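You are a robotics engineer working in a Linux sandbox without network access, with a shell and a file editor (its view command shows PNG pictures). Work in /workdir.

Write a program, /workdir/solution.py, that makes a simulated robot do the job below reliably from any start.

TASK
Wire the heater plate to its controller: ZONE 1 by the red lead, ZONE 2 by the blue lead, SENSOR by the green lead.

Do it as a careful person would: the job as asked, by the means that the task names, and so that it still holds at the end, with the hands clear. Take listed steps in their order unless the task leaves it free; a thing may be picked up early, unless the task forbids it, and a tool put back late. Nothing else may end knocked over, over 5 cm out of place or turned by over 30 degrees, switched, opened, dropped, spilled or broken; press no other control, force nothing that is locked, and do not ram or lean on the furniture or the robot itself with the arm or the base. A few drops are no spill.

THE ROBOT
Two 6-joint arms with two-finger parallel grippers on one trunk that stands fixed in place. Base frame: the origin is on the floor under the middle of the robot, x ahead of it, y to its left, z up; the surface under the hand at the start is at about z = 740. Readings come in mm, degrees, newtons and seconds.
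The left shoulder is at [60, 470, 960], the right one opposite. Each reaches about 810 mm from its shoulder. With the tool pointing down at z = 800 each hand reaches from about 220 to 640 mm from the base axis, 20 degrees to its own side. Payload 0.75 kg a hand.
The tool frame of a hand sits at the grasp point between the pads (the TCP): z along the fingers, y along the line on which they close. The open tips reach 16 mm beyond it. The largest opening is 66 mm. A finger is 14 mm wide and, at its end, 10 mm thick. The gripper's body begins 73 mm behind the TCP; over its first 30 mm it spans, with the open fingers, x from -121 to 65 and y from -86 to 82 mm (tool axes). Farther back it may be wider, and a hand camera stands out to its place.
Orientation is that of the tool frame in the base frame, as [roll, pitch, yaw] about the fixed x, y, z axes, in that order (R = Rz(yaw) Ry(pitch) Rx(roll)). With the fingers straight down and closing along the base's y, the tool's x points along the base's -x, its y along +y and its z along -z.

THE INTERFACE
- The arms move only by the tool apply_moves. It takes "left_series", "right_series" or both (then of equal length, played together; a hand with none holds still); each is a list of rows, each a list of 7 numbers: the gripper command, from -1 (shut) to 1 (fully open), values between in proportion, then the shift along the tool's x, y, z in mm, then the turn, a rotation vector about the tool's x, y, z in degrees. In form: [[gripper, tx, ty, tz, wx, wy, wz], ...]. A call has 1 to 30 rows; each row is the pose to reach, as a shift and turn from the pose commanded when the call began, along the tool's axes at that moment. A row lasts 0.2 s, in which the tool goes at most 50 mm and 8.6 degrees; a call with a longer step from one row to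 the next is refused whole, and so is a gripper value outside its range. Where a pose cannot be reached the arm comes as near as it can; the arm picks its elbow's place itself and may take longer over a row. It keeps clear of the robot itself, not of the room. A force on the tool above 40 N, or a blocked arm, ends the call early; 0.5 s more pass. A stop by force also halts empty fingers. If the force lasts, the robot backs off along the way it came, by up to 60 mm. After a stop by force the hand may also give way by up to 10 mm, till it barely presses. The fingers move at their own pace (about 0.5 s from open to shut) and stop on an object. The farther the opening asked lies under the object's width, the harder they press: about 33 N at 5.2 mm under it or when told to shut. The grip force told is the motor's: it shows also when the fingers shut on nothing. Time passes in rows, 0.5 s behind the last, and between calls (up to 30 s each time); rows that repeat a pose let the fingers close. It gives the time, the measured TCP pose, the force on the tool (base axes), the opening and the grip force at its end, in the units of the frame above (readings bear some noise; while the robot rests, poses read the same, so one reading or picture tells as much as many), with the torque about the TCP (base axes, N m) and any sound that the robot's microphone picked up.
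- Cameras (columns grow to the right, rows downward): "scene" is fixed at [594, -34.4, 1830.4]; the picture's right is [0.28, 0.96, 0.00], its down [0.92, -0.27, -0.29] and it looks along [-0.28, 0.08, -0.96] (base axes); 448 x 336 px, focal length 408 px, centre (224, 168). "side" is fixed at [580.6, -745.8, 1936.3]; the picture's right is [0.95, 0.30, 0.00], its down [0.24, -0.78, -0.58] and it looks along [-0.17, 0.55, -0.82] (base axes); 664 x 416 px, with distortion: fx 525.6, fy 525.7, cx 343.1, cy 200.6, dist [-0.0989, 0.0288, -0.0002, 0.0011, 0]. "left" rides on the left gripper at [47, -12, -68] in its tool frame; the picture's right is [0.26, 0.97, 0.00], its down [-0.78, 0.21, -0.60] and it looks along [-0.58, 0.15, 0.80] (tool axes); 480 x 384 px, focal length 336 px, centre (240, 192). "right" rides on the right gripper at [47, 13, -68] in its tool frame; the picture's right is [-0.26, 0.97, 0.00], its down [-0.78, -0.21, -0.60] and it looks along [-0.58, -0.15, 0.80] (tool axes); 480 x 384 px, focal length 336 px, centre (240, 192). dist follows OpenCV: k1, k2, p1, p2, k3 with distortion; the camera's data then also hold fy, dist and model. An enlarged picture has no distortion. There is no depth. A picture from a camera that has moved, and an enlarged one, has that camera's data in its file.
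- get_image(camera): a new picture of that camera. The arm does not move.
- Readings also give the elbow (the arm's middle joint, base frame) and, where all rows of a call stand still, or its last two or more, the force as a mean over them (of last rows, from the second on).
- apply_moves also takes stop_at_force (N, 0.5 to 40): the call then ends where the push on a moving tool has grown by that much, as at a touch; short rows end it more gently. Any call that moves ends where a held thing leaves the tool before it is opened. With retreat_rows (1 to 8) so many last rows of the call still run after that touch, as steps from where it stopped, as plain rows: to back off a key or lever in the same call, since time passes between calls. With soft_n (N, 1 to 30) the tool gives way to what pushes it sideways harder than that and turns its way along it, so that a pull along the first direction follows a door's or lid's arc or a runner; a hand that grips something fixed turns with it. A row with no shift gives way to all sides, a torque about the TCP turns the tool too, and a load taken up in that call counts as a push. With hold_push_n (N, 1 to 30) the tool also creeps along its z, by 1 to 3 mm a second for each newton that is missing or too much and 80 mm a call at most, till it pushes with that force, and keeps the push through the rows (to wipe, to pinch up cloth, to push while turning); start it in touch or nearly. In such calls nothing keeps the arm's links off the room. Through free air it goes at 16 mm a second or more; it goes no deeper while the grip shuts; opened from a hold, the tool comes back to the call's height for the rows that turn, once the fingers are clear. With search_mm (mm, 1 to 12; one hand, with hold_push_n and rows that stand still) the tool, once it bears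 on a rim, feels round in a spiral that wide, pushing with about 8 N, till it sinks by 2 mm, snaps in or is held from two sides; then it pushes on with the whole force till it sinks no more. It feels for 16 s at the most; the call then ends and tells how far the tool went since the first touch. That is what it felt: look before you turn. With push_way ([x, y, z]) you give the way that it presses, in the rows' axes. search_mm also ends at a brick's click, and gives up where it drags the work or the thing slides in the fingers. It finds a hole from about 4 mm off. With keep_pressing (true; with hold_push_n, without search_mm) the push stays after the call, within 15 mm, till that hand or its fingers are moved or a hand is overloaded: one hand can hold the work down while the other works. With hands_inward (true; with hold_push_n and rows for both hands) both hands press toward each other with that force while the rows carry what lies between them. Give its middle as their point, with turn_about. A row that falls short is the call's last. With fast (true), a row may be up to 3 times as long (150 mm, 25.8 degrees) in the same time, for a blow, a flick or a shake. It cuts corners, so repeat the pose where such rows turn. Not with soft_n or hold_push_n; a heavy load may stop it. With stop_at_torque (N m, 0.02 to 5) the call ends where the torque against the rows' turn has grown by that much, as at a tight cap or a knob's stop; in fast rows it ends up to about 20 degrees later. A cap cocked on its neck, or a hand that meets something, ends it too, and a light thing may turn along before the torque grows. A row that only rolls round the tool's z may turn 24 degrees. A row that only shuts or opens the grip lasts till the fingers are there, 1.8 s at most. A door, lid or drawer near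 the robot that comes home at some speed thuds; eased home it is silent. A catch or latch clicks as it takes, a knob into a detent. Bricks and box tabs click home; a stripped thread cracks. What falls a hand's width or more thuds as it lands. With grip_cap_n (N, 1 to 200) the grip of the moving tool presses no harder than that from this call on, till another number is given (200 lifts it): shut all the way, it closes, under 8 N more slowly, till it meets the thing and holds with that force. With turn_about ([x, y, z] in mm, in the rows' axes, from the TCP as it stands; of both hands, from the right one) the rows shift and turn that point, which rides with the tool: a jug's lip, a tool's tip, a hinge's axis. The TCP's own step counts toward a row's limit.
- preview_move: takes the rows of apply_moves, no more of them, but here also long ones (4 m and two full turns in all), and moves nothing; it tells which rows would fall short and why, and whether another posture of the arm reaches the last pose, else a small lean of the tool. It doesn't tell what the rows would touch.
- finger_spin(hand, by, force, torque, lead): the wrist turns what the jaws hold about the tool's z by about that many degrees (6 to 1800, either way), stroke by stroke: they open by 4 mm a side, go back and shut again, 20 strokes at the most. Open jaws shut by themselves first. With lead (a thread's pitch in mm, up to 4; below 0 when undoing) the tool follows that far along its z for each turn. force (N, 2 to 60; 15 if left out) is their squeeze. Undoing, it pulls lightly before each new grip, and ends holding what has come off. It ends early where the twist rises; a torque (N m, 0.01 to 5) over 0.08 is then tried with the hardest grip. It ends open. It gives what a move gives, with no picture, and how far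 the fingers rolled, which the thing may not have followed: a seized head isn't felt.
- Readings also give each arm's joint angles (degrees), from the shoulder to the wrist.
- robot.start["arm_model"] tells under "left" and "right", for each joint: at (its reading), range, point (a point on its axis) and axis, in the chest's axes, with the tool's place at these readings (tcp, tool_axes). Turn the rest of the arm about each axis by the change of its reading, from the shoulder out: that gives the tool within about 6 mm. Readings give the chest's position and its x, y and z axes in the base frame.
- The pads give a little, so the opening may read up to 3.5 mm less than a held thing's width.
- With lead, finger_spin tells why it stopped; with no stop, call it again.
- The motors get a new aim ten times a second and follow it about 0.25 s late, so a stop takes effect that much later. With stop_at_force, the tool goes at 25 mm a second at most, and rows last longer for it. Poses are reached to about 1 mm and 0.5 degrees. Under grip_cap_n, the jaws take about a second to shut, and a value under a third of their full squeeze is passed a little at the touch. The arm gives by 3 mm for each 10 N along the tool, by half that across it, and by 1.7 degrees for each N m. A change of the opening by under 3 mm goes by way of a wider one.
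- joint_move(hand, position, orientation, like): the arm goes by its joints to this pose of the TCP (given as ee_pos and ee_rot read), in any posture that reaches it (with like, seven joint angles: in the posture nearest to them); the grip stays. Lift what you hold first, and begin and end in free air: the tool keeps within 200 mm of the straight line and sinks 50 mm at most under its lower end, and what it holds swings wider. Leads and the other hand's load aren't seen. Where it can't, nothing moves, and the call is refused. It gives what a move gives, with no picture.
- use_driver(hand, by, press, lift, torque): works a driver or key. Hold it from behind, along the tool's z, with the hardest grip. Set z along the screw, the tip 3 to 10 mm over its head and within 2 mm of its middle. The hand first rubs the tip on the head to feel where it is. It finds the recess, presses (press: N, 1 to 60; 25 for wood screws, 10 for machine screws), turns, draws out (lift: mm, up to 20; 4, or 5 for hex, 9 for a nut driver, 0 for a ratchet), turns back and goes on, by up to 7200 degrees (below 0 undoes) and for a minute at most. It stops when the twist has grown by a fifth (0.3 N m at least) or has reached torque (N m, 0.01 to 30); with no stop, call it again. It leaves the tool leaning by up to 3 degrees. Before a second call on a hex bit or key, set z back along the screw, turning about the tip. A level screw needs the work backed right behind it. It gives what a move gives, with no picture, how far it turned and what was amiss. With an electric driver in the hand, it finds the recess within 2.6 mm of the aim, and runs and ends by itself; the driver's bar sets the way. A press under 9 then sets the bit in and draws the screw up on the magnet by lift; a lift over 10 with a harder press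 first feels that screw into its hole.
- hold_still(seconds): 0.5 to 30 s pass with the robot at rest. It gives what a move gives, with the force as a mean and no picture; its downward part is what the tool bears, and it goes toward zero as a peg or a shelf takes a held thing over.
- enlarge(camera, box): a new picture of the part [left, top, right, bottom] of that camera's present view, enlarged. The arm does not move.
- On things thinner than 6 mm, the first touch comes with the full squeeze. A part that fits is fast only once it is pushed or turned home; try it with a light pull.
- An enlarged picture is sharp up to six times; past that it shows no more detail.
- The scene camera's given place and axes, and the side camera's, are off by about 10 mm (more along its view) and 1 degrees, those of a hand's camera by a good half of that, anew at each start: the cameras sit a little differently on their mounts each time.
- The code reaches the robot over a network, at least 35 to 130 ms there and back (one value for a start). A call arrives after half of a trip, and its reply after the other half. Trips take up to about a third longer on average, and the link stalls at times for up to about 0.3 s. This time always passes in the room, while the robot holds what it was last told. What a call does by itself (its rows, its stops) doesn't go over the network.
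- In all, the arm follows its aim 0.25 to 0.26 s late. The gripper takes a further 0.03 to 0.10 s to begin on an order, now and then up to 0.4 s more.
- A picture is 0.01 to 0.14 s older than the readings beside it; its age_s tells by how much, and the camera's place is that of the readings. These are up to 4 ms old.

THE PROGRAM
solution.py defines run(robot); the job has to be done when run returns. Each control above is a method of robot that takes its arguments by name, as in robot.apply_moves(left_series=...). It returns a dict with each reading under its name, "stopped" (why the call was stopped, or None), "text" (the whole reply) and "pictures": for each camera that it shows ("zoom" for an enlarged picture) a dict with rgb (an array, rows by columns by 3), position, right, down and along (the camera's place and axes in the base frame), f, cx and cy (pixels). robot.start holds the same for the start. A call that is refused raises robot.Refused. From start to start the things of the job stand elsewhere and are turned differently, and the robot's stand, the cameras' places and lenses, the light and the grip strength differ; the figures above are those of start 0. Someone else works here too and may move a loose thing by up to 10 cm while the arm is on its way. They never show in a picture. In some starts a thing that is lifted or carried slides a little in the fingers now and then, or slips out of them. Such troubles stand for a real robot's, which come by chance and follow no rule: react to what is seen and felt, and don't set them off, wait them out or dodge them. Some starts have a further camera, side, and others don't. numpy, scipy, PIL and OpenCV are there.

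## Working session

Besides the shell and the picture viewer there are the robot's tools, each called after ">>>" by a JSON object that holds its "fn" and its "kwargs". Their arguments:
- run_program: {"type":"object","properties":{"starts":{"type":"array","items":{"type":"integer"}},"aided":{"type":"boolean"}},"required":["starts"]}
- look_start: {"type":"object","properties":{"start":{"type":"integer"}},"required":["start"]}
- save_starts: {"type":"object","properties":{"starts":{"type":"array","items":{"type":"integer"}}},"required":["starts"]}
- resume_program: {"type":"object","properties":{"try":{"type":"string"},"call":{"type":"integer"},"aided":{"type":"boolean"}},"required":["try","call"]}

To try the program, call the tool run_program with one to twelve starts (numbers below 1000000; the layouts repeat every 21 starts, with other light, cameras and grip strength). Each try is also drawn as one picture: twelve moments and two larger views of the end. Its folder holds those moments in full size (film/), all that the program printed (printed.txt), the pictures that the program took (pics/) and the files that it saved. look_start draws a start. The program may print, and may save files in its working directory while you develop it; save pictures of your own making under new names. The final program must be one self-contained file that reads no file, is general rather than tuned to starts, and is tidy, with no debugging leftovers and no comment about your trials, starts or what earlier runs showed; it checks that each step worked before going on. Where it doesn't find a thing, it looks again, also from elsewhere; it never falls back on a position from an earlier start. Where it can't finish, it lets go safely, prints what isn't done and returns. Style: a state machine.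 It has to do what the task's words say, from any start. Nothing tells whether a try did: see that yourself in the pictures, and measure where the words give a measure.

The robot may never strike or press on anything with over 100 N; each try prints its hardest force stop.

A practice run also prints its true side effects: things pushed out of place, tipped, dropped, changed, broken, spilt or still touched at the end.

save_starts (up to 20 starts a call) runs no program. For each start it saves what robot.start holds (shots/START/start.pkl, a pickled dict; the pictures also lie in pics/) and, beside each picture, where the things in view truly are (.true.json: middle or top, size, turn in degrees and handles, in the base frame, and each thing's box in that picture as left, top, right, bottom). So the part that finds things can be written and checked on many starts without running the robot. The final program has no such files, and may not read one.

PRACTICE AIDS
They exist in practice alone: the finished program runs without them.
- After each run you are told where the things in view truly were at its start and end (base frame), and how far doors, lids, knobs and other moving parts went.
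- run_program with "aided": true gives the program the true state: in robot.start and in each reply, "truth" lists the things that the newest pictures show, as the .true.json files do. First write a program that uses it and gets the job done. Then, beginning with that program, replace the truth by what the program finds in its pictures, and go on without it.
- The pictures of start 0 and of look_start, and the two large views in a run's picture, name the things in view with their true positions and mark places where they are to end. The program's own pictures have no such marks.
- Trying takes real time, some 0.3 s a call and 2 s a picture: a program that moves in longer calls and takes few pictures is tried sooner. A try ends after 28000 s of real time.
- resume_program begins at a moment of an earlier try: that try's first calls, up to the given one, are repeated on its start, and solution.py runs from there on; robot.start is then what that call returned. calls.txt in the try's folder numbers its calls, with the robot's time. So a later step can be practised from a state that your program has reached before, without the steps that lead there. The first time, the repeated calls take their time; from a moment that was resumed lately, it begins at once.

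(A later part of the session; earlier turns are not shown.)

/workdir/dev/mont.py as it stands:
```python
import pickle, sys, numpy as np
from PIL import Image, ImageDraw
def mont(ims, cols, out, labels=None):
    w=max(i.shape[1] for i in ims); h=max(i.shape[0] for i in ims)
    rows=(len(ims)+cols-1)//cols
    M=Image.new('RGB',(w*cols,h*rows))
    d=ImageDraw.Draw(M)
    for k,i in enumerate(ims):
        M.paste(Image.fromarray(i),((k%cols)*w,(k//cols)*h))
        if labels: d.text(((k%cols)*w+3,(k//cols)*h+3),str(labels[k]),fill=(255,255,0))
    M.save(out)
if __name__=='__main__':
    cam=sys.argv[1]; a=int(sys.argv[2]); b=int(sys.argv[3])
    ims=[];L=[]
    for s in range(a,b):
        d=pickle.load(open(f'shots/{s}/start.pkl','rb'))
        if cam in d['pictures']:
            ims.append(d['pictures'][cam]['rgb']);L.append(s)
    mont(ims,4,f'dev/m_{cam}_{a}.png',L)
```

View /workdir/dev/m_scene_0.png

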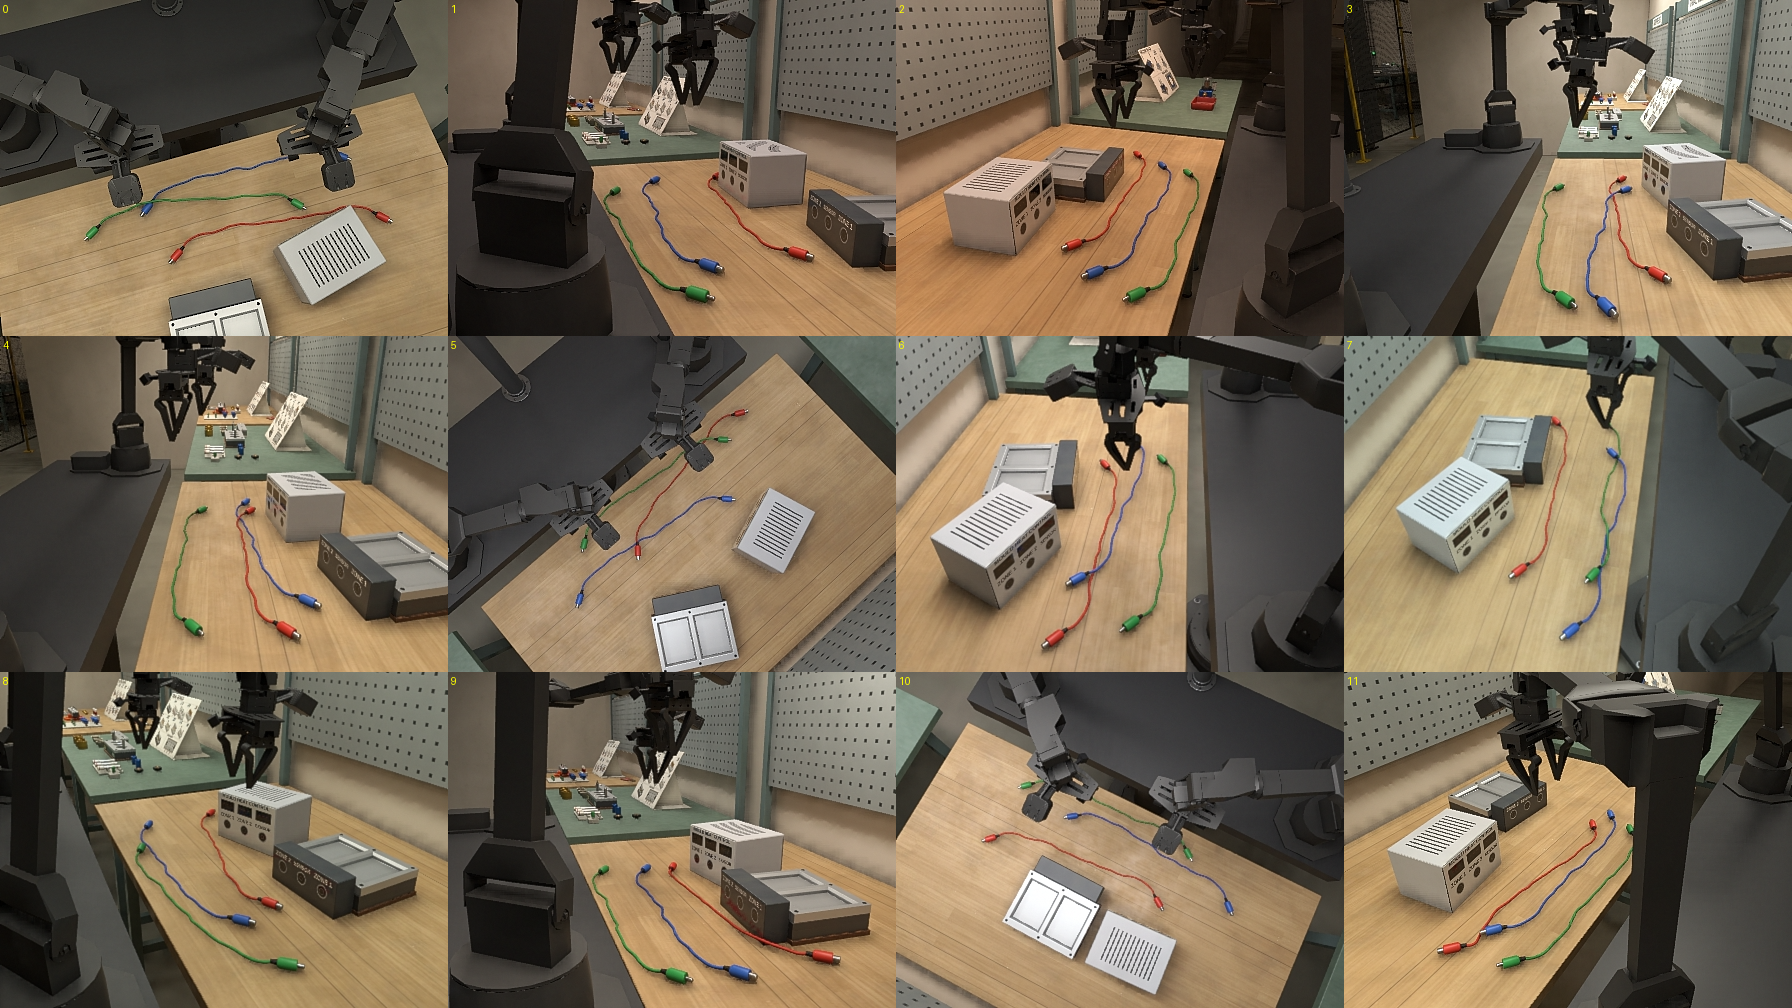

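View /workdir/dev/m_left_0.png

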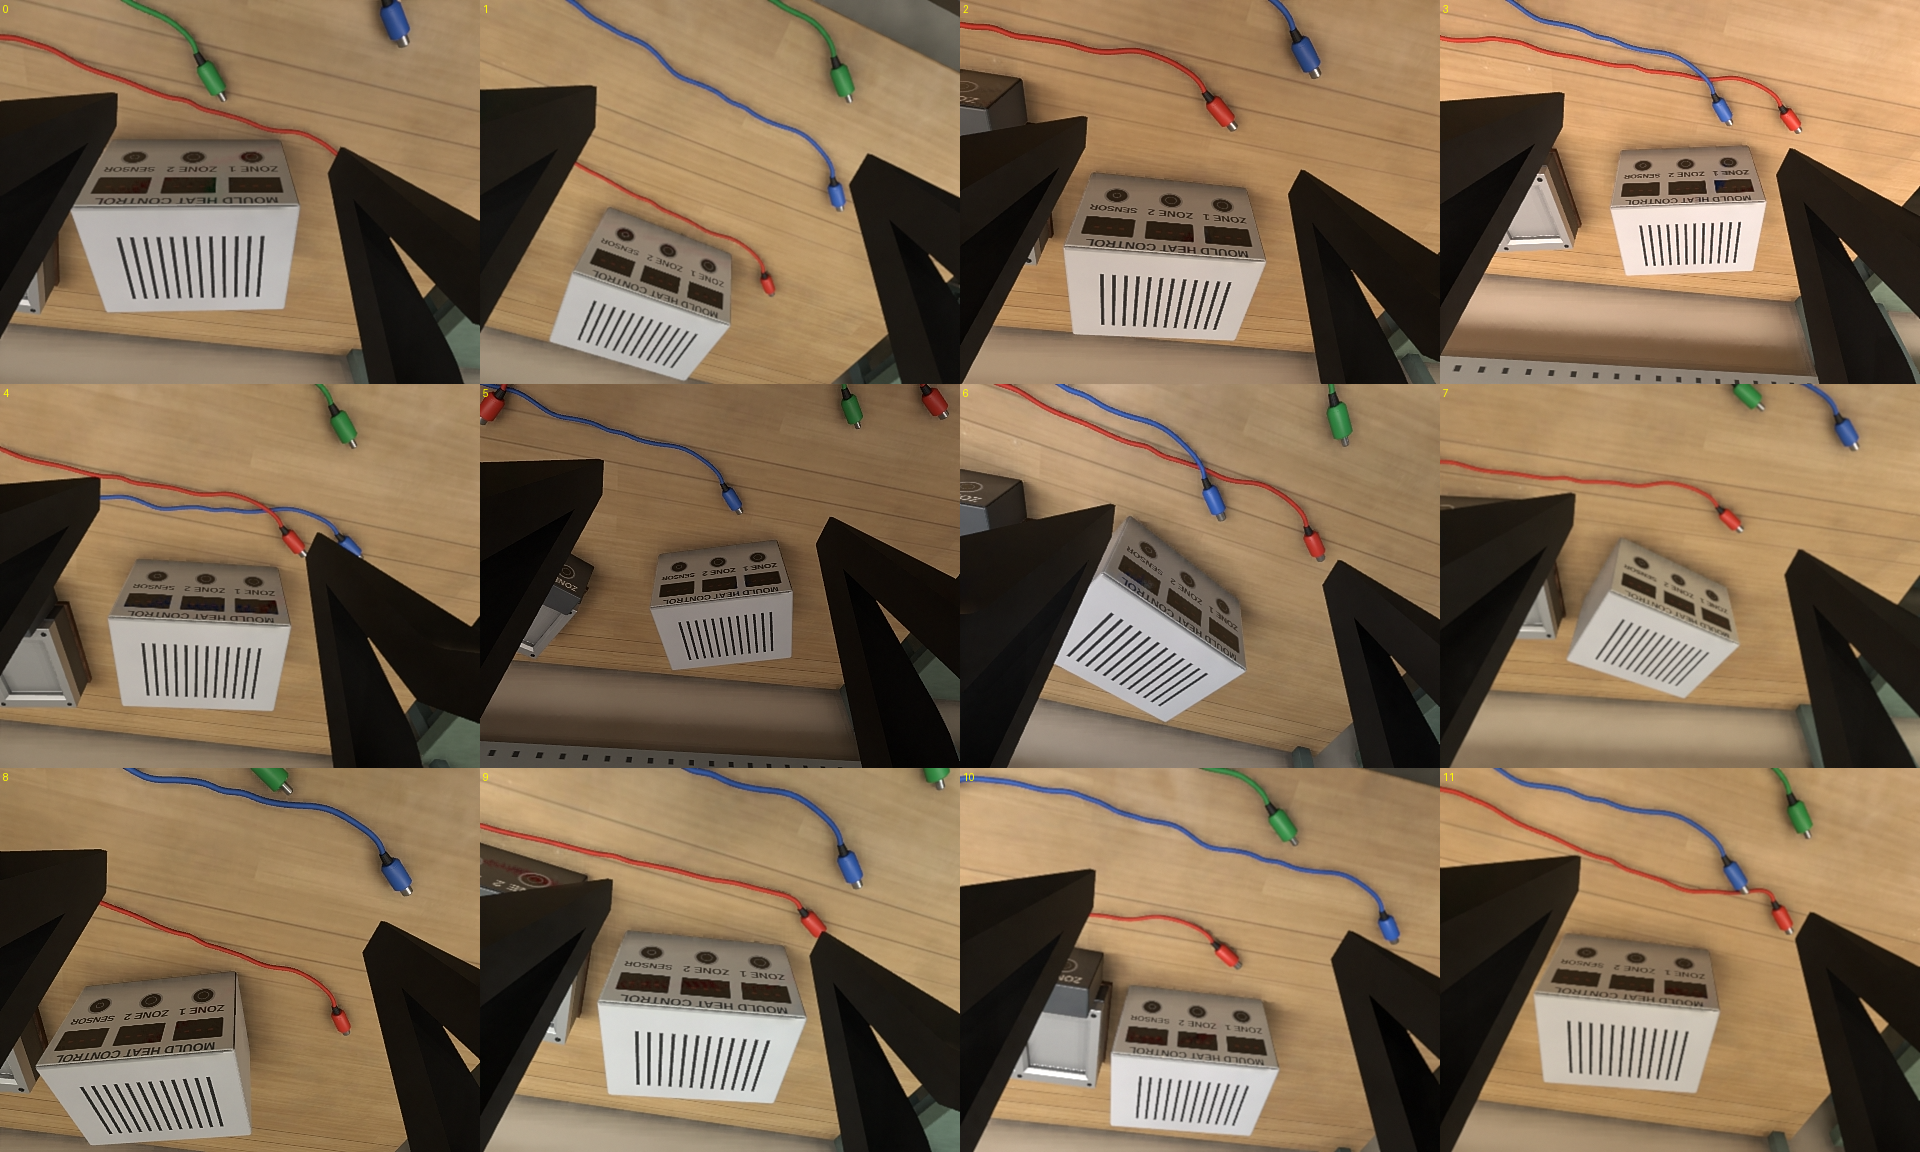

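View /workdir/dev/m_right_0.png

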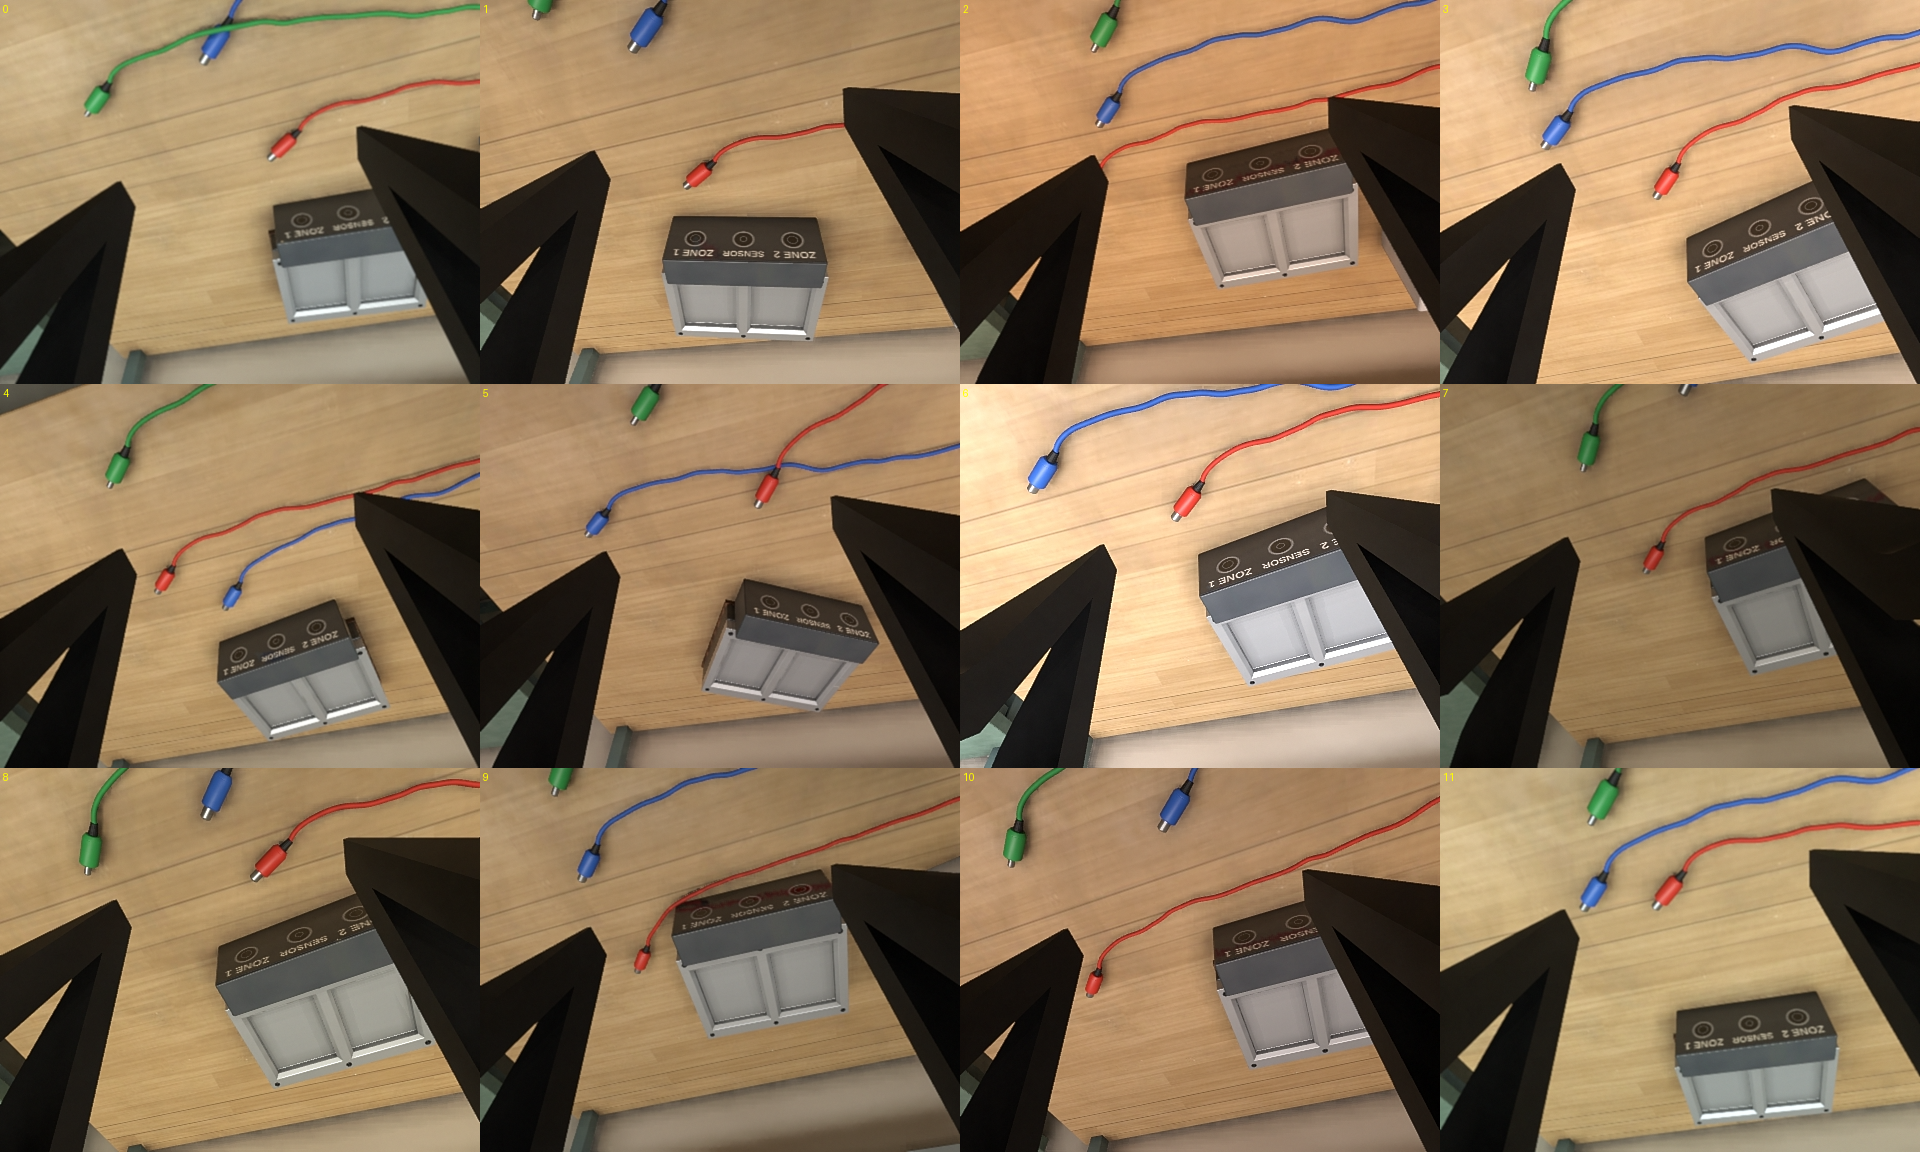

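```bash
cd /workdir; cat > dev/exlib.py <<'EOF'
import numpy as np, json, os, sys, pickle, time
from scipy.spatial.transform import Rotation as Rot
np.set_printoptions(precision=2, suppress=True, linewidth=200)
def Rof(rpy): return Rot.from_euler('xyz', rpy, degrees=True).as_matrix()
def tool_R(yaw, tilt):
    return Rot.from_euler('z', yaw, degrees=True).as_matrix() @ Rot.from_euler('y', -tilt, degrees=True).as_matrix() @ np.diag([-1.,1,-1])
class X:
    def __init__(s, robot):
        s.r=robot; s.last=robot.start; s.g={'left':1.,'right':1.}; s.log=[]
    def pose(s,h): return np.array(s.last[h+'_ee_pos']), Rof(s.last[h+'_ee_rot'])
    def keep(s,r,tag=''):
        s.last=r; s.log.append((tag,{k:v for k,v in r.items()})); return r
    def rows(s,h,p,R,step=30,rstep=6):
        p0,R0=s.pose(h)
        d=R0.T@(np.array(p)-p0); w=Rot.from_matrix(R0.T@R).as_rotvec(degrees=True)
        n=int(max(1,np.ceil(np.linalg.norm(d)/step),np.ceil(np.linalg.norm(w)/rstep)))
        return [[s.g[h],*(d*k/n),*(w*k/n)] for k in range(1,n+1)]
    def go(s,tag='',step=30,kw={},**t):
        rows={h:s.rows(h,*v,step=step) for h,v in t.items()}
        n=max(len(v) for v in rows.values())
        a={h+'_series':[[float(x) for x in q] for q in v+[v[-1]]*(n-len(v))] for h,v in rows.items()}
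        r=s.keep(s.r.apply_moves(**a,**kw),tag)
        for h,v in t.items():
            p,R=s.pose(h)
            print(tag,h,'t',r['time_s'],'err',p-v[0],Rot.from_matrix(R@v[1].T).as_rotvec(degrees=True),'F',r[h+'_wrist_force'],'q',r[h+'_joint angles'],r['stopped'],list(r.get('pictures',{})))
        return r
    def save(s):
        pickle.dump(s.log,open('log.pkl','wb'))
EOF
cat > dev/ex1.py <<'EOF'
def run(robot):
    x=X(robot)
    print(os.getcwd(), os.listdir('.'), os.path.exists('/workdir/dev'), [a for a in dir(robot) if not a.startswith('_')])
    print(robot.start.keys())
    print(json.dumps(robot.start['arm_model']))
    print(robot.start.get('truth'))
    c=np.array([583,199,775.]); a=np.radians(12); n=np.array([np.cos(a),np.sin(a),0])
    for k in range(3):
        r=x.go('a',left=(c-n*(75+150)+[0,0,60],tool_R(12,30)),right=([400,-150,860],tool_R(0,30)))
    print(r['text'])
    for k in range(2):
        x.go('b',left=(c-n*(75+70)+[0,0,10],tool_R(12,30)),right=([450,-150,820],tool_R(0,30)))
    r=x.keep(robot.get_image(camera='left')); print(r['text']); print(r.keys()); print(r['truth'])
    r=x.keep(robot.enlarge(camera='left',box=[160,130,320,258])); print(r['text']); print({k:(v if k!='rgb' else v.shape) for k,v in r['pictures']['zoom'].items()})
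    r=x.keep(robot.get_image(camera='right'))
    r=x.keep(robot.enlarge(camera='side',box=[300,100,520,340])); print({k:(v if k!='rgb' else v.shape) for k,v in r['pictures']['zoom'].items()})
    r=x.keep(robot.hold_still(seconds=0.5)); print(r['text'])
    x.save()
EOF
cat dev/exlib.py dev/ex1.py > solution.py
```

```text
(no output)
```

>>> {"fn": "run_program", "kwargs": {"starts": [0], "aided": true}}

```text
start 0: the program ran to its end; ended at 8 s after 10 calls; force stops 0; side effects: none; picture: runs/003_start0/film.png
truly, at the start (base frame, mm): red lead middle [464.0, 121.0, 744.0]; red plug middle [530.0, 389.0, 749.0], turned -46.0 degrees; red plug middle [475.0, -154.0, 749.0], turned -146.0 degrees; blue lead middle [299.0, 73.0, 744.0]; blue plug middle [342.0, 346.0, 749.0], turned -41.0 degrees; blue plug middle [335.0, -200.0, 749.0], turned -141.0 degrees; green lead middle [353.0, -79.0, 748.0]; green plug middle [435.0, 186.0, 749.0], turned -48.0 degrees; green plug middle [358.0, -354.0, 749.0], turned -148.0 degrees; heat controller middle [583.0, 199.0, 805.0], turned -78.0 degrees
truly, at the end (base frame, mm): red lead middle [464.0, 121.0, 744.0]; red plug middle [530.0, 389.0, 749.0], turned -46.0 degrees; red plug middle [475.0, -154.0, 749.0], turned -146.0 degrees; blue lead middle [299.0, 73.0, 744.0]; blue plug middle [342.0, 346.0, 749.0], turned -41.0 degrees; blue plug middle [335.0, -200.0, 749.0], turned -141.0 degrees; green lead middle [353.0, -79.0, 748.0]; green plug middle [435.0, 186.0, 749.0], turned -48.0 degrees; green plug middle [358.0, -354.0, 749.0], turned -148.0 degrees; heat controller middle [583.0, 199.0, 805.0], turned -78.0 degrees; heater plate middle [689.0, -97.0, 781.0],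 turned -93.0 degrees
]}, {'name': 'blue lead', 'centre': [299.0, 73.0, 744.0], 'corners': [[320.0, 322.0, 748.0], [313.0, -176.0, 748.0], [318.0, -180.0, 749.0], [325.0, 326.0, 749.0]], 'top_z': 749.0}, {'name': 'blue plug', 'centre': [342.0, 346.0, 749.0], 'size': [19.0, 19.0, 56.0], 'yaw': -41.0, 'tilt': 90, 'foot_top_z': [740.0, 759.0]}, {'name': 'blue plug', 'centre': [335.0, -200.0, 749.0], 'size': [19.0, 19.0, 56.0], 'yaw': -141.0, 'tilt': 90, 'foot_top_z': [740.0, 759.0]}, {'name': 'green lead', 'centre': [353.0, -79.0, 748.0], 'corners': [[340.0, -327.0, 748.0], [345.0, -332.0, 749.0], [416.0, 169.0, 749.0], [410.0, 166.0, 748.0]], 'top_z': 760.0}, {'name': 'green plug', 'centre': [435.0, 186.0, 749.0], 'size': [19.0, 19.0, 56.0], 'yaw': -48.0, 'tilt': 90, 'foot_top_z': [740.0, 759.0]}, {'name': 'green plug', 'centre': [358.0, -354.0, 749.0], 'size': [19.0, 19.0, 56.0], 'yaw': -148.0, 'tilt': 90, 'foot_top_z': [740.0, 759.0]}, {'name': 'heat controller', 'centre': [583.0, 199.0, 805.0], 'size': [200.0, 150.0, 130.0], 'yaw': -78.0, 'tilt': 0, 'foot_top_z': [740.0, 870.0]}, {'name': 'heater plate', 'centre': [689.0, -97.0, 781.0], 'size': [230.0, 220.0, 82.0], 'yaw': -93.0, 'tilt': 0, 'foot_top_z': [740.0, 822.0]}]
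3.00 times; it has an f, cx and cy of its own
{'position': array([370.2, 140.9, 819.3]), 'right': array([-0.42,  0.9 , -0.12]), 'down': array([0.32, 0.28, 0.9 ]), 'along': array([ 0.85,  0.34, -0.41]), 'f': 1008.2, 'cx': 240.0, 'cy': 186.0, 'age_s': 0.014, 'rgb': (384, 480, 3)}
{'position': array([ 580.6, -745.8, 1936.3]), 'right': array([0.95, 0.3 , 0.  ]), 'down': array([ 0.24, -0.78, -0.58]), 'along': array([-0.17,  0.55, -0.82]), 'f': 894.7, 'cx': 215.9, 'cy': 173.5, 'age_s': 0.073, 'rgb': (415, 664, 3)}
time_s: 7.5
left_ee_pos: [441.8, 168.6, 785.7]
left_ee_rot: [179.9, 29.8, -168.1]
left_wrist_force: [-6.9, 6.9, 4.2]
left_mean force: [-7.37, 7.48, 3.98]
left_ft_torque: [0.1, 0.07, 0.17]
left_grip_width: 65.8
left_finger_force: 0.0
left_joint angles: [48.6, 34.8, 0.0, 100.9, -45.2, 37.8, 95.4]
left_elbow: [202.6, 310.0, 1170.6]
right_ee_pos: [448.3, -149.2, 819.9]
right_ee_rot: [-179.9, 29.8, -179.7]
right_wrist_force: [-7.5, -6.5, 2.7]
right_mean force: [-8.12, -7.75, 3.07]
right_ft_torque: [-0.13, 0.08, -0.16]
right_grip_width: 65.8
right_finger_force: 0.1
right_joint angles: [47.8, 30.6, 0.0, 99.9, -39.6, 35.2, 77.5]
right_elbow: [196.0, -317.4, 1189.2]
chest position: [-0.2, -0.5, 960.0]
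chest axes: [[1.0, 0.0, 0.0], [0.0, 1.0, 0.0], [0.0, 0.0, 1.0]]
```

```bash
cd /workdir; ls runs/003_start0 runs/003_start0/*/; cat runs/003_start0/calls.txt; cut -c1-2500 runs/003_start0/printed.txt | grep -v "^\[{'name" | head -40
```

```text
runs/003_start0:
calls.txt
film
film.png
log.pkl
pics
printed.txt
solution.py

runs/003_start0/film/:
00_0s.png
01_0s.png
02_0s.png
03_5s.png
04_5s.png
05_5s.png
06_5s.png
07_5s.png
08_5s.png
09_8s.png
10_8s.png
11_8s.png

runs/003_start0/pics/:
000_left.json
000_left.png
000_right.json
000_right.png
000_scene.json
000_scene.png
000_side.json
000_side.png
007_left.json
007_left.png
008_zoom.json
008_zoom.png
009_right.json
009_right.png
010_zoom.json
010_zoom.png
1 2.3 s apply_moves
2 3.1 s apply_moves
3 3.9 s apply_moves
4 5.3 s apply_moves
5 6.1 s apply_moves
6 6.1 s get_image
7 6.2 s enlarge
8 6.3 s get_image
9 6.4 s enlarge
10 7.5 s hold_still
/workdir/runs/003_start0 ['.link', 'solution.py', 'printed.txt', 'pics'] True ['Refused', 'start']
dict_keys(['stopped', 'text', 'time_s', 'left_ee_pos', 'left_ee_rot', 'left_wrist_force', 'left_ft_torque', 'left_grip_width', 'left_finger_force', 'left_joint angles', 'left_elbow', 'right_ee_pos', 'right_ee_rot', 'right_wrist_force', 'right_ft_torque', 'right_grip_width', 'right_finger_force', 'right_joint angles', 'right_elbow', 'chest position', 'chest axes', 'truth', 'pictures', 'arm_model'])
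{"left": {"at": [42.05, 13.14, 0.0, 79.61, -0.04, 88.07, 41.97], "range": [[-175.0, 175.0], [-104.0, 70.0], [0.0, 0.0], [2.0, 178.0], [-175.0, 175.0], [-105.0, 126.0], [-175.0, 175.0]], "point": [[60.0, 470.0, -48.0], [60.0, 470.0, 0.0], [60.0, 470.0, 0.0], [153.7, 385.5, 278.6], [302.0, 251.7, 269.0], [376.2, 184.8, 264.2], [375.1, 185.8, 159.5]], "axis": [[0.0, 0.0, -1.0], [0.6698, 0.7425, 0.0], [0.0, 0.0, 0.0], [0.6698, 0.7425, 0.0], [-0.7417, 0.669, 0.048], [0.6698, 0.7425, 0.0006], [0.0103, -0.0101, 0.9999]], "slides": [false, false, false, false, false, false, false], "tcp": [374.2, 186.8, 64.5], "tool_axes": [[-1.0, 0.0007, 0.0095], [0.0008, 0.9999, 0.0101], [-0.0095, 0.0101, -0.9999]]}, "right": {"at": [50.26, 7.7, 0.0, 78.92, 0.03, 94.09, 50.13], "range": [[-175.0, 175.0], [-104.0, 70.0], [0.0, 0.0], [2.0, 178.0], [-175.0, 175.0], [-105.0, 126.0], [-175.0, 175.0]], "point": [[60.0, -470.0, -48.1], [60.0, -470.0, 0.0], [60.0, -470.0, 0.0], [123.4, -393.7, 289.3], [251.1, -240.2, 301.1], [314.9, -163.4, 307.0], [314.0, -164.4, 202.2]], "axis": [[0.0, 0.0, 1.0], [-0.7689, 0.6393, 0.0], [0.0, 0.0, 0.0], [-0.7689, 0.6393, 0.0], [0.6382, 0.7676, 0.0589], [-0.7689, 0.6393, 0.0005], [-0.0083, -0.0093, -0.9999]], "slides": [false, false, false, false, false, false, false], "tcp": [313.3, -165.3, 107.2], "tool_axes": [[-1.0, -0.0015, 0.0075], [-0.0016, 1.0, -0.0093], [-0.0075, -0.0093, -0.9999]]}}
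a left t 2.3 err [ 2.88 -2.42 10.  ] [-0.59 -0.54  0.1 ] F [2.6, -2.8, 5.0] q [58.7, 22.9, 0.0, 108.2, -41.7, 45.5, 100.0] None []
a right t 2.3 err [2.4 3.3 6.9] [ 0.78 -0.1  -0.15] F [3.2, 1.6, 4.8] q [52.9, 20.8, 0.0, 106.0, -37.9, 39.9, 80.0] None []
a left t 3.1 err [ 0.98  0.18 -1.6 ] [ 0.06 -0.29  0.1 ] F [1.9, -2.9, 3.5] q [58.7, 23.9, 0.0, 108.8, -42.3, 44.9, 100.8] None []
a right t 3.1 err [-0.2 -0.4  0.3] [-0.  -0.4 -0. ] F [2.7, 2.9, 5.5] q [53.1, 21.2, 0.0, 107.0, -39.5, 39.6, 81.4] None []
a left t 3.9 err [-0.42 -0.42 -2.  ] [ 0.06 -0.29  0.  ] F [1.0, -0.9, 2.6] q [58.8, 23.9, 0.0, 108.8, -42.2, 44.9, 100.7] None []
a right t 3.9 err [-0.2 -1.1 -3.4] [-0.52 -0.1  -0.3 ] F [-3.4, -5.9, 2.3] q [53.2, 21.5, 0.0, 107.1, -39.4, 39.7, 81.5] None []
time_s: 3.9
left_ee_pos: [362.5, 151.8, 833.0]
left_ee_rot: [180.0, 30.3, -168.0]
left_wrist_force: [1.0, -0.9, 2.6]
left_ft_torque: [-0.01, -0.06, -0.08]
left_grip_width: 65.8
left_finger_force: 0.0
left_joint angles: [58.8, 23.9, 0.0, 108.8, -42.2, 44.9, 100.7]
left_elbow: [152.3, 318.9, 1210.6]
right_ee_pos: [399.8, -151.1, 856.6]
right_ee_rot: [-179.4, 30.1, 180.0]
right_wrist_force: [-3.4, -5.9, 2.3]
right_ft_torque: [0.29, -0.14, 0.21]
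right_grip_width: 65.8
right_finger_force: 0.1
right_joint angles: [53.2, 21.5, 0.0, 107.1, -39.4, 39.7, 81.5]
right_elbow: [160.3, -336.1, 1215.8]
left joints allow a turn about the tool's z of: [270.0, -70.0]
right joints allow a turn about the tool's z of: [90.0, -250.0]
chest position: [-0.2, -0.5, 960.0]
chest axes: [[1.0, 0.0, 0.0], [0.0, 1.0, 0.0], [0.0, 0.0, 1.0]]
b left t 5.3 err [-6.17  2.25 -2.6 ] [ 0.77  0.98 -0.06] F [-7.9, 8.2, 3.6] q [48.9, 34.5, 0.0, 101.8, -44.6, 38.2, 95.0] None []
b right t 5.3 err [-3.6 -1.1 -2.7] [-0.35  0.7   0.2 ] F [-8.1, -9.0, 3.5] q [48.0, 30.5, 0.0, 100.5, -39.3, 35.2, 77.5] None []
b left t 6.1 err [0.13 0.15 0.5 ] [ 0.13  0.23 -0.  ] F [-7.9, 7.8, 4.5] q [48.6, 34.8, 0.0, 101.0, -45.2, 37.8, 95.4] None []
b right t 6.1 err [-2.2  0.4 -0.5] [-0.17  0.4   0.3 ] F [-8.5, -7.9, 3.0] q [47.9, 30.5, 0.0, 100.0, -39.6, 35.2, 77.5] None []
taken
dict_keys(['stopped', 'text', 'taken', 'truth', 'pictures'])
3.00 times; it has an f, cx and cy of its own
{'position': array([370.2, 140.9, 819.3]), 'right': array([-0.42,  0.9 , -0.12]), 'down': array([0.32, 0.28, 0.9 ]), 'along': array([ 0.85,  0.34, -0.41]), 'f': 1008.2, 'cx': 240.0, 'cy': 186.0, 'age_s': 0.014, 'rgb': (384, 480, 3)}
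{'position': array([ 580.6, -745.8, 1936.3]), 'right': array([0.95, 0.3 , 0.  ]), 'down': array([ 0.24, -0.78, -0.58]), 'along': array([-0.17,  0.55, -0.82]), 'f': 894.7, 'cx': 215.9, 'cy': 173.5, 'age_s': 0.073, 'rgb': (415, 664, 3)}
time_s: 7.5
```

```bash
cd /workdir; python3 - <<'EOF'
import sys; sys.path.insert(0,'dev')
from mont import mont
import numpy as np
from PIL import Image
fs=['007_left','008_zoom','009_right','010_zoom']
mont([np.array(Image.open(f'runs/003_start0/pics/{f}.png').convert('RGB')) for f in fs],2,'dev/v.png',fs)
EOF
```

```text
(no output)
```

View /workdir/dev/v.png

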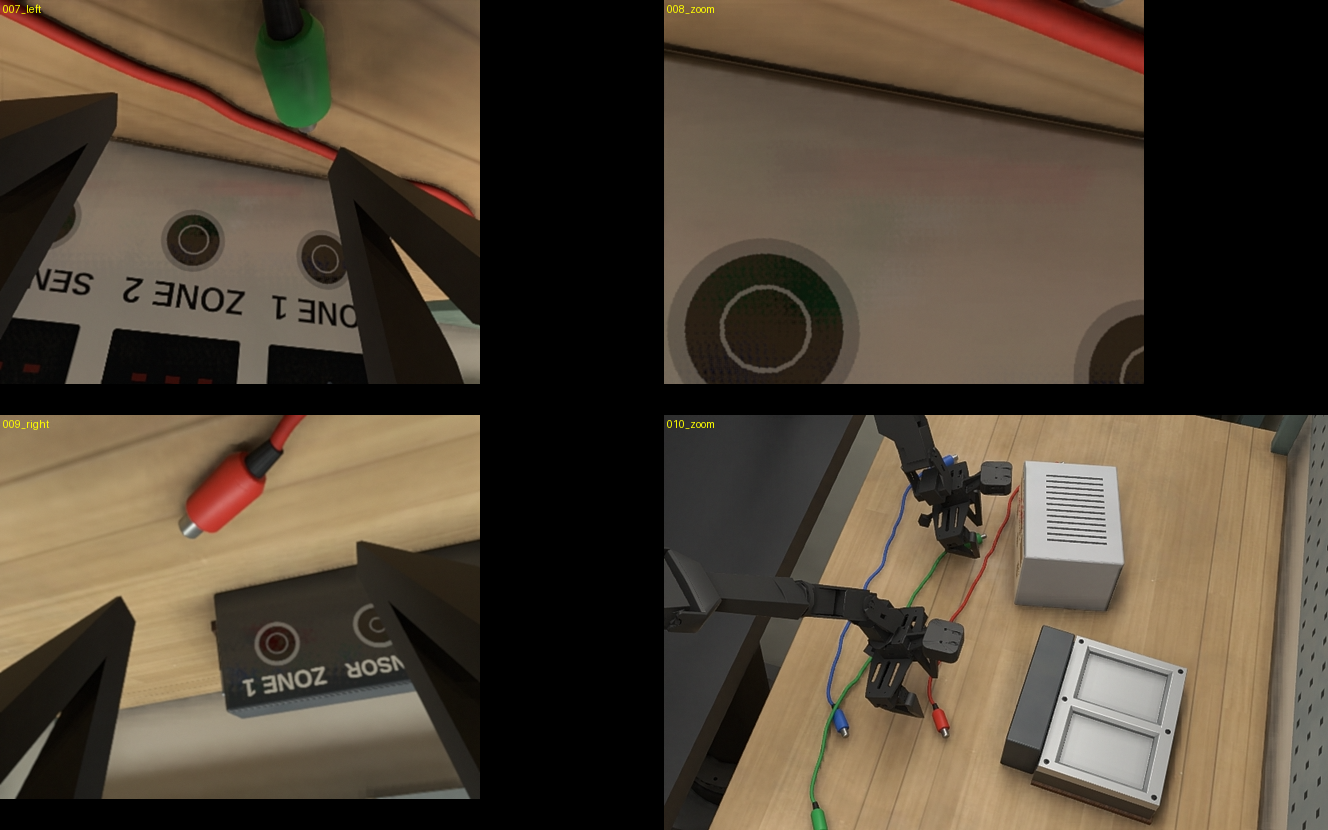

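View /workdir/runs/003_start0/film.png

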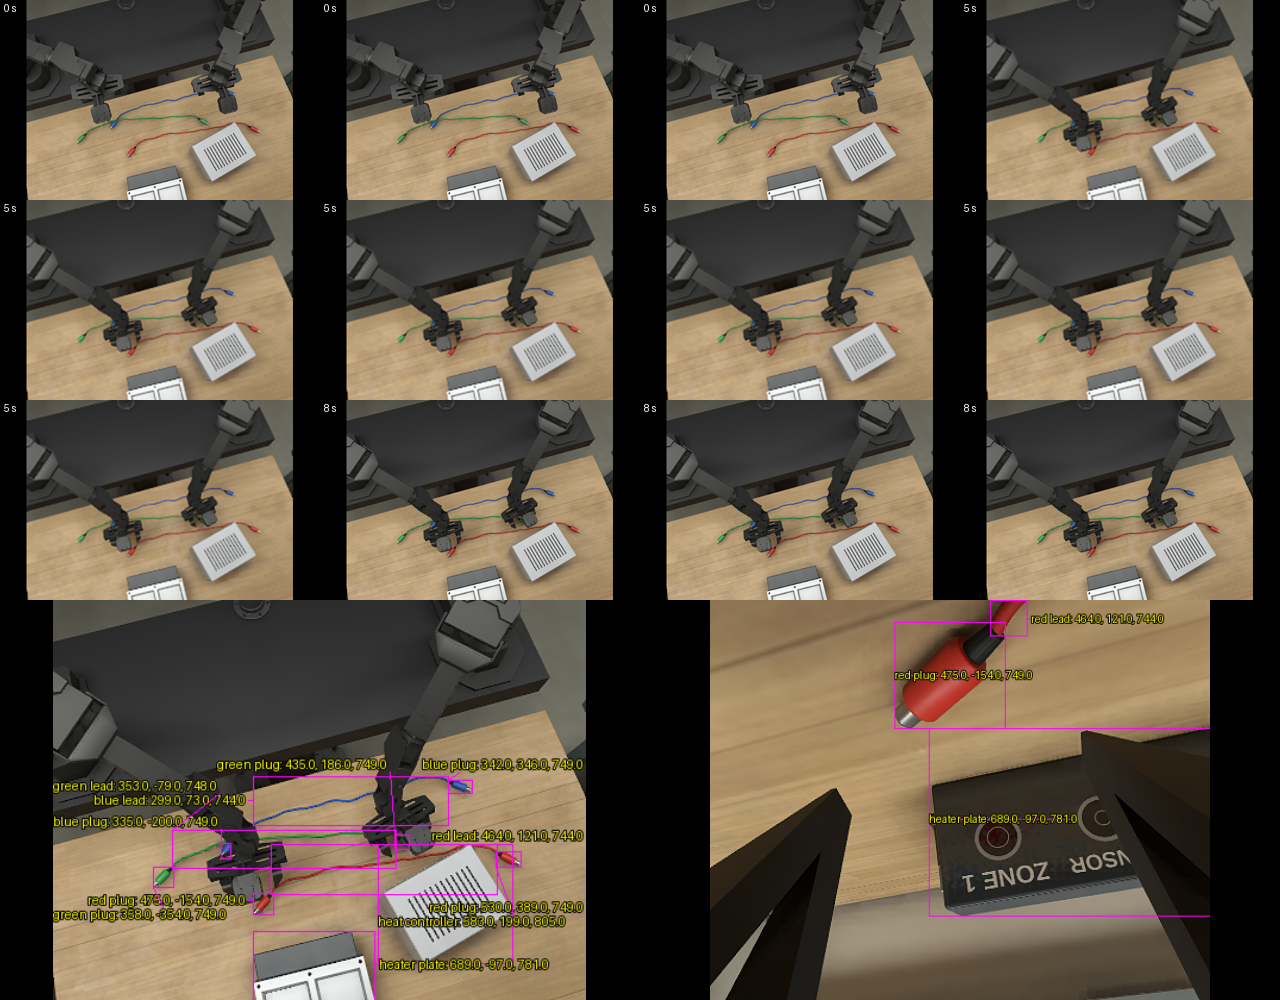

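```bash
cd /workdir; cat >> dev/exlib.py <<'EOF'
def project(P,pts):
    q=(np.atleast_2d(pts)-P['position'])@np.array([P['right'],P['down'],P['along']]).T
    return q[:,:2]/q[:,2:]*P['f']+[P['cx'],P['cy']]
def thing(r,name,near=None):
    c=[t for t in r['truth'] if t['name']==name]
    if near is not None: c.sort(key=lambda t:np.linalg.norm(np.array(t['centre'])-near))
    return c[0] if c else None
def dirv(yaw): return np.array([np.cos(np.radians(yaw)),np.sin(np.radians(yaw)),0])
def pic(x,h,tag=''):
    r=x.r.get_image(camera=h); x.log.append((tag,dict(r,state={k:v for k,v in x.last.items() if k not in('pictures','truth')}))); return r
def zoom(x,h,box,tag=''):
    r=x.r.enlarge(camera=h,box=[float(b) for b in box]); x.log.append((tag,dict(r,state={k:v for k,v in x.last.items() if k not in('pictures','truth')}))); return r
EOF
cat > dev/ex2.py <<'EOF'
def run(robot):
    x=X(robot)
    c=np.array([583,199,805.]); n=dirv(12); h=np.array([689,-97,775.]); m=dirv(-3)
    for k in range(2):
        r=x.go('a',left=(c-n*(75+190)+[0,0,60],tool_R(12,45)),right=(h-m*(110+160)+[0,0,80],tool_R(-3,45)))
    for hand in ('left','right'):
        r=pic(x,hand,'face')
        zoom(x,hand,[120,100,360,292],'face')
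    for k in range(2):
        r=x.go('a',left=(c-n*(75+100)+[0,0,65],tool_R(12,55)),right=(h-m*(110+100)+[0,0,85],tool_R(-3,55)))
    for hand in ('left','right'):
        r=pic(x,hand,'face2')
    for nm,pl,pr in (('red',[530,389,749],[475,-154,749]),('blue',[342,346,749],[335,-200,749]),('green',[435,186,749],[358,-354,749])):
        x.go('up',left=(x.pose('left')[0]*[1,1,0]+[0,0,920],tool_R(0,0)),right=(x.pose('right')[0]*[1,1,0]+[0,0,920],tool_R(0,0)))
        for k in range(2):
            x.go('p',left=(np.array(pl)+[0,0,170],tool_R(20,-15)),right=(np.array(pr)+[0,0,120],tool_R(0,-15)))
        for hand,p in (('left',pl),('right',pr)):
            r=pic(x,hand,nm); u=project(r['pictures'][hand],p)[0]
            u=np.clip(u,[80,64],[400,320])
            zoom(x,hand,[u[0]-80,u[1]-64,u[0]+80,u[1]+64],nm)
    x.save()
EOF
cat dev/exlib.py dev/ex2.py > solution.py
cat > dev/show.py <<'EOF'
import sys,glob; sys.path.insert(0,'/workdir/dev')
from mont import mont
import numpy as np
from PIL import Image
d=glob.glob(f'/workdir/runs/{sys.argv[1]}*')[0]
cols=int(sys.argv[2])
fs=sorted(glob.glob(d+'/pics/*.png'))
fs=[f for f in fs if not f.split('/')[-1].startswith('000')]
if len(sys.argv)>3:
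    want=[]
    for a in sys.argv[3:]:
        if '-' in a: lo,hi=a.split('-'); want+=range(int(lo),int(hi)+1)
        else: want.append(int(a))
    fs=[f for f in fs if int(f.split('/')[-1].split('_')[0]) in want]
mont([np.array(Image.open(f).convert('RGB')) for f in fs],cols,'/workdir/dev/v.png',[f.split('/')[-1] for f in fs])
print(len(fs))
EOF
```

```text
(no output)
```

>>> {"fn": "run_program", "kwargs": {"starts": [0], "aided": true}}

```text
start 0: the program ran to its end; ended at 22 s after 31 calls; force stops 0; side effects: none; picture: runs/004_start0/film.png
truly, at the start (base frame, mm): red lead middle [464.0, 121.0, 744.0]; red plug middle [530.0, 389.0, 749.0], turned -46.0 degrees; red plug middle [475.0, -154.0, 749.0], turned -146.0 degrees; blue lead middle [299.0, 73.0, 744.0]; blue plug middle [342.0, 346.0, 749.0], turned -41.0 degrees; blue plug middle [335.0, -200.0, 749.0], turned -141.0 degrees; green lead middle [353.0, -79.0, 748.0]; green plug middle [435.0, 186.0, 749.0], turned -48.0 degrees; green plug middle [358.0, -354.0, 749.0], turned -148.0 degrees; heat controller middle [583.0, 199.0, 805.0], turned -78.0 degrees
truly, at the end (base frame, mm): red lead middle [464.0, 121.0, 744.0]; red plug middle [530.0, 389.0, 749.0], turned -46.0 degrees; red plug middle [475.0, -154.0, 749.0], turned -146.0 degrees; blue lead middle [299.0, 73.0, 744.0]; blue plug middle [342.0, 346.0, 749.0], turned -41.0 degrees; blue plug middle [335.0, -200.0, 749.0], turned -141.0 degrees; green lead middle [353.0, -79.0, 748.0]; green plug middle [435.0, 186.0, 749.0], turned -48.0 degrees; green plug middle [358.0, -354.0, 749.0], turned -148.0 degrees; heat controller middle [583.0, 199.0, 805.0], turned -78.0 degrees; heater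 plate middle [689.0, -97.0, 781.0], turned -93.0 degrees
22 -0.42 -0.6 ] [ 0.17  0.04 -0.15] F [-5.3, 7.1, 2.6] q [60.8, 26.4, 0.0, 110.3, -74.6, 54.3, 126.0] None []
a right t 5.7 err [ 0.11  1.91 -1.4 ] [-0.06  0.    0.32] F [-6.7, -8.5, 3.0] q [57.0, 38.3, 0.0, 89.6, -74.3, 47.2, 111.8] None []
up left t 8.5 err [-1.4 -2.   0.3] [-0.1 -0.2 -0.3] F [-11.8, 9.3, -2.5] q [41.5, 24.9, 0.0, 82.1, -0.1, 72.7, 41.2] None []
up right t 8.5 err [1.7 0.7 0.7] [-0.1 -0.6 -0.1] F [-19.4, -17.6, -4.8] q [42.7, 50.8, 0.0, 36.1, -0.5, 92.7, 42.9] None []
p left t 10.9 err [-0.4 -3.2 -2.7] [-0.48  0.47 -0.12] F [-18.2, 2.3, -1.7] q [7.0, 37.3, 0.0, 63.3, 7.3, 93.4, 26.4] None []
p right t 10.9 err [  0.3   0.1 -10.2] [-0.19  0.9  -0.25] F [5.9, 4.2, -1.5] q [34.0, 51.1, 0.0, 48.7, 8.8, 93.5, 33.7] None []
p left t 11.7 err [ 1.   1.8 -3.1] [-0.35  0.4   0.05] F [-6.4, 0.9, 0.4] q [6.7, 37.4, 0.0, 63.0, 7.1, 93.5, 26.4] None []
p right t 11.7 err [-1.9 -0.5 -9.9] [-0.39  1.3   0.21] F [21.7, 16.2, -1.9] q [34.0, 50.9, 0.0, 49.1, 8.8, 93.7, 33.4] None []
up left t 13.6 err [ 0.4 -0.2 -9.6] [0.39 1.4  0.5 ] F [16.7, -2.4, 0.6] q [9.5, 28.4, 0.0, 78.1, -0.2, 74.8, 10.1] None []
up right t 13.6 err [ 0.5 -2.   3.8] [ 0.  -0.1  0.1] F [17.9, 13.6, 1.4] q [37.2, 35.3, 0.0, 63.7, 0.1, 80.9, 37.0] None []
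p left t 15.6 err [3.1 3.  1.9] [ 0.41 -1.44 -0.58] F [10.9, -3.5, 0.5] q [17.8, 3.9, 0.0, 113.9, 8.7, 73.2, 33.9] None []
p right t 15.6 err [ 0.4  1.  -0.1] [ 0.1  -0.7  -0.13] F [12.7, 9.3, -2.9] q [39.8, 21.6, 0.0, 99.2, 9.7, 70.5, 35.6] None []
p left t 16.4 err [-1.7 -0.2  2.5] [-0.28 -0.64  0.13] F [6.5, -0.8, -1.1] q [17.9, 3.8, 0.0, 114.1, 9.6, 73.6, 34.2] None []
p right t 16.4 err [-0.8  1.2  0.9] [ 0.1  -0.4  -0.13] F [3.1, 2.8, -4.7] q [39.8, 21.6, 0.0, 99.2, 10.0, 70.9, 35.6] None []
up left t 18.3 err [-0.9 -1.  -0.7] [0.09 1.   0.7 ] F [10.1, -4.5, 0.6] q [23.9, -2.5, 0.0, 121.1, 0.3, 62.4, 24.3] None []
up right t 18.3 err [ 0.4 -1.2  1. ] [-0.1  0.2 -0.1] F [11.3, 9.9, 0.1] q [44.5, 10.5, 0.0, 103.7, 0.2, 65.9, 44.4] None []
p left t 20.3 err [-1.9  3.8  5.4] [-0.06 -0.98 -0.7 ] F [-12.9, 7.7, -1.9] q [32.2, 30.3, 0.0, 73.5, 11.3, 85.0, 49.5] None []
p right t 20.3 err [4.1 4.7 8.3] [ 1.37 -1.89  0.16] F [1.2, 1.7, 2.7] q [18.6, 11.5, 0.0, 112.8, 5.8, 67.9, 15.4] None []
p left t 21.1 err [-0.4 -1.4  0.4] [ 0.09  0.03 -0.03] F [-14.2, 8.1, -2.7] q [32.3, 32.2, 0.0, 71.4, 11.8, 85.9, 50.5] None []
p right t 21.1 err [1.  0.4 3.1] [0.29 0.   0.32] F [1.7, 1.6, 4.4] q [18.3, 12.9, 0.0, 112.9, 5.3, 68.6, 15.4] None []
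```

```bash
cd /workdir; ls runs; python3 dev/show.py 004 4
```

```text
003_start0
004_start0
18
```

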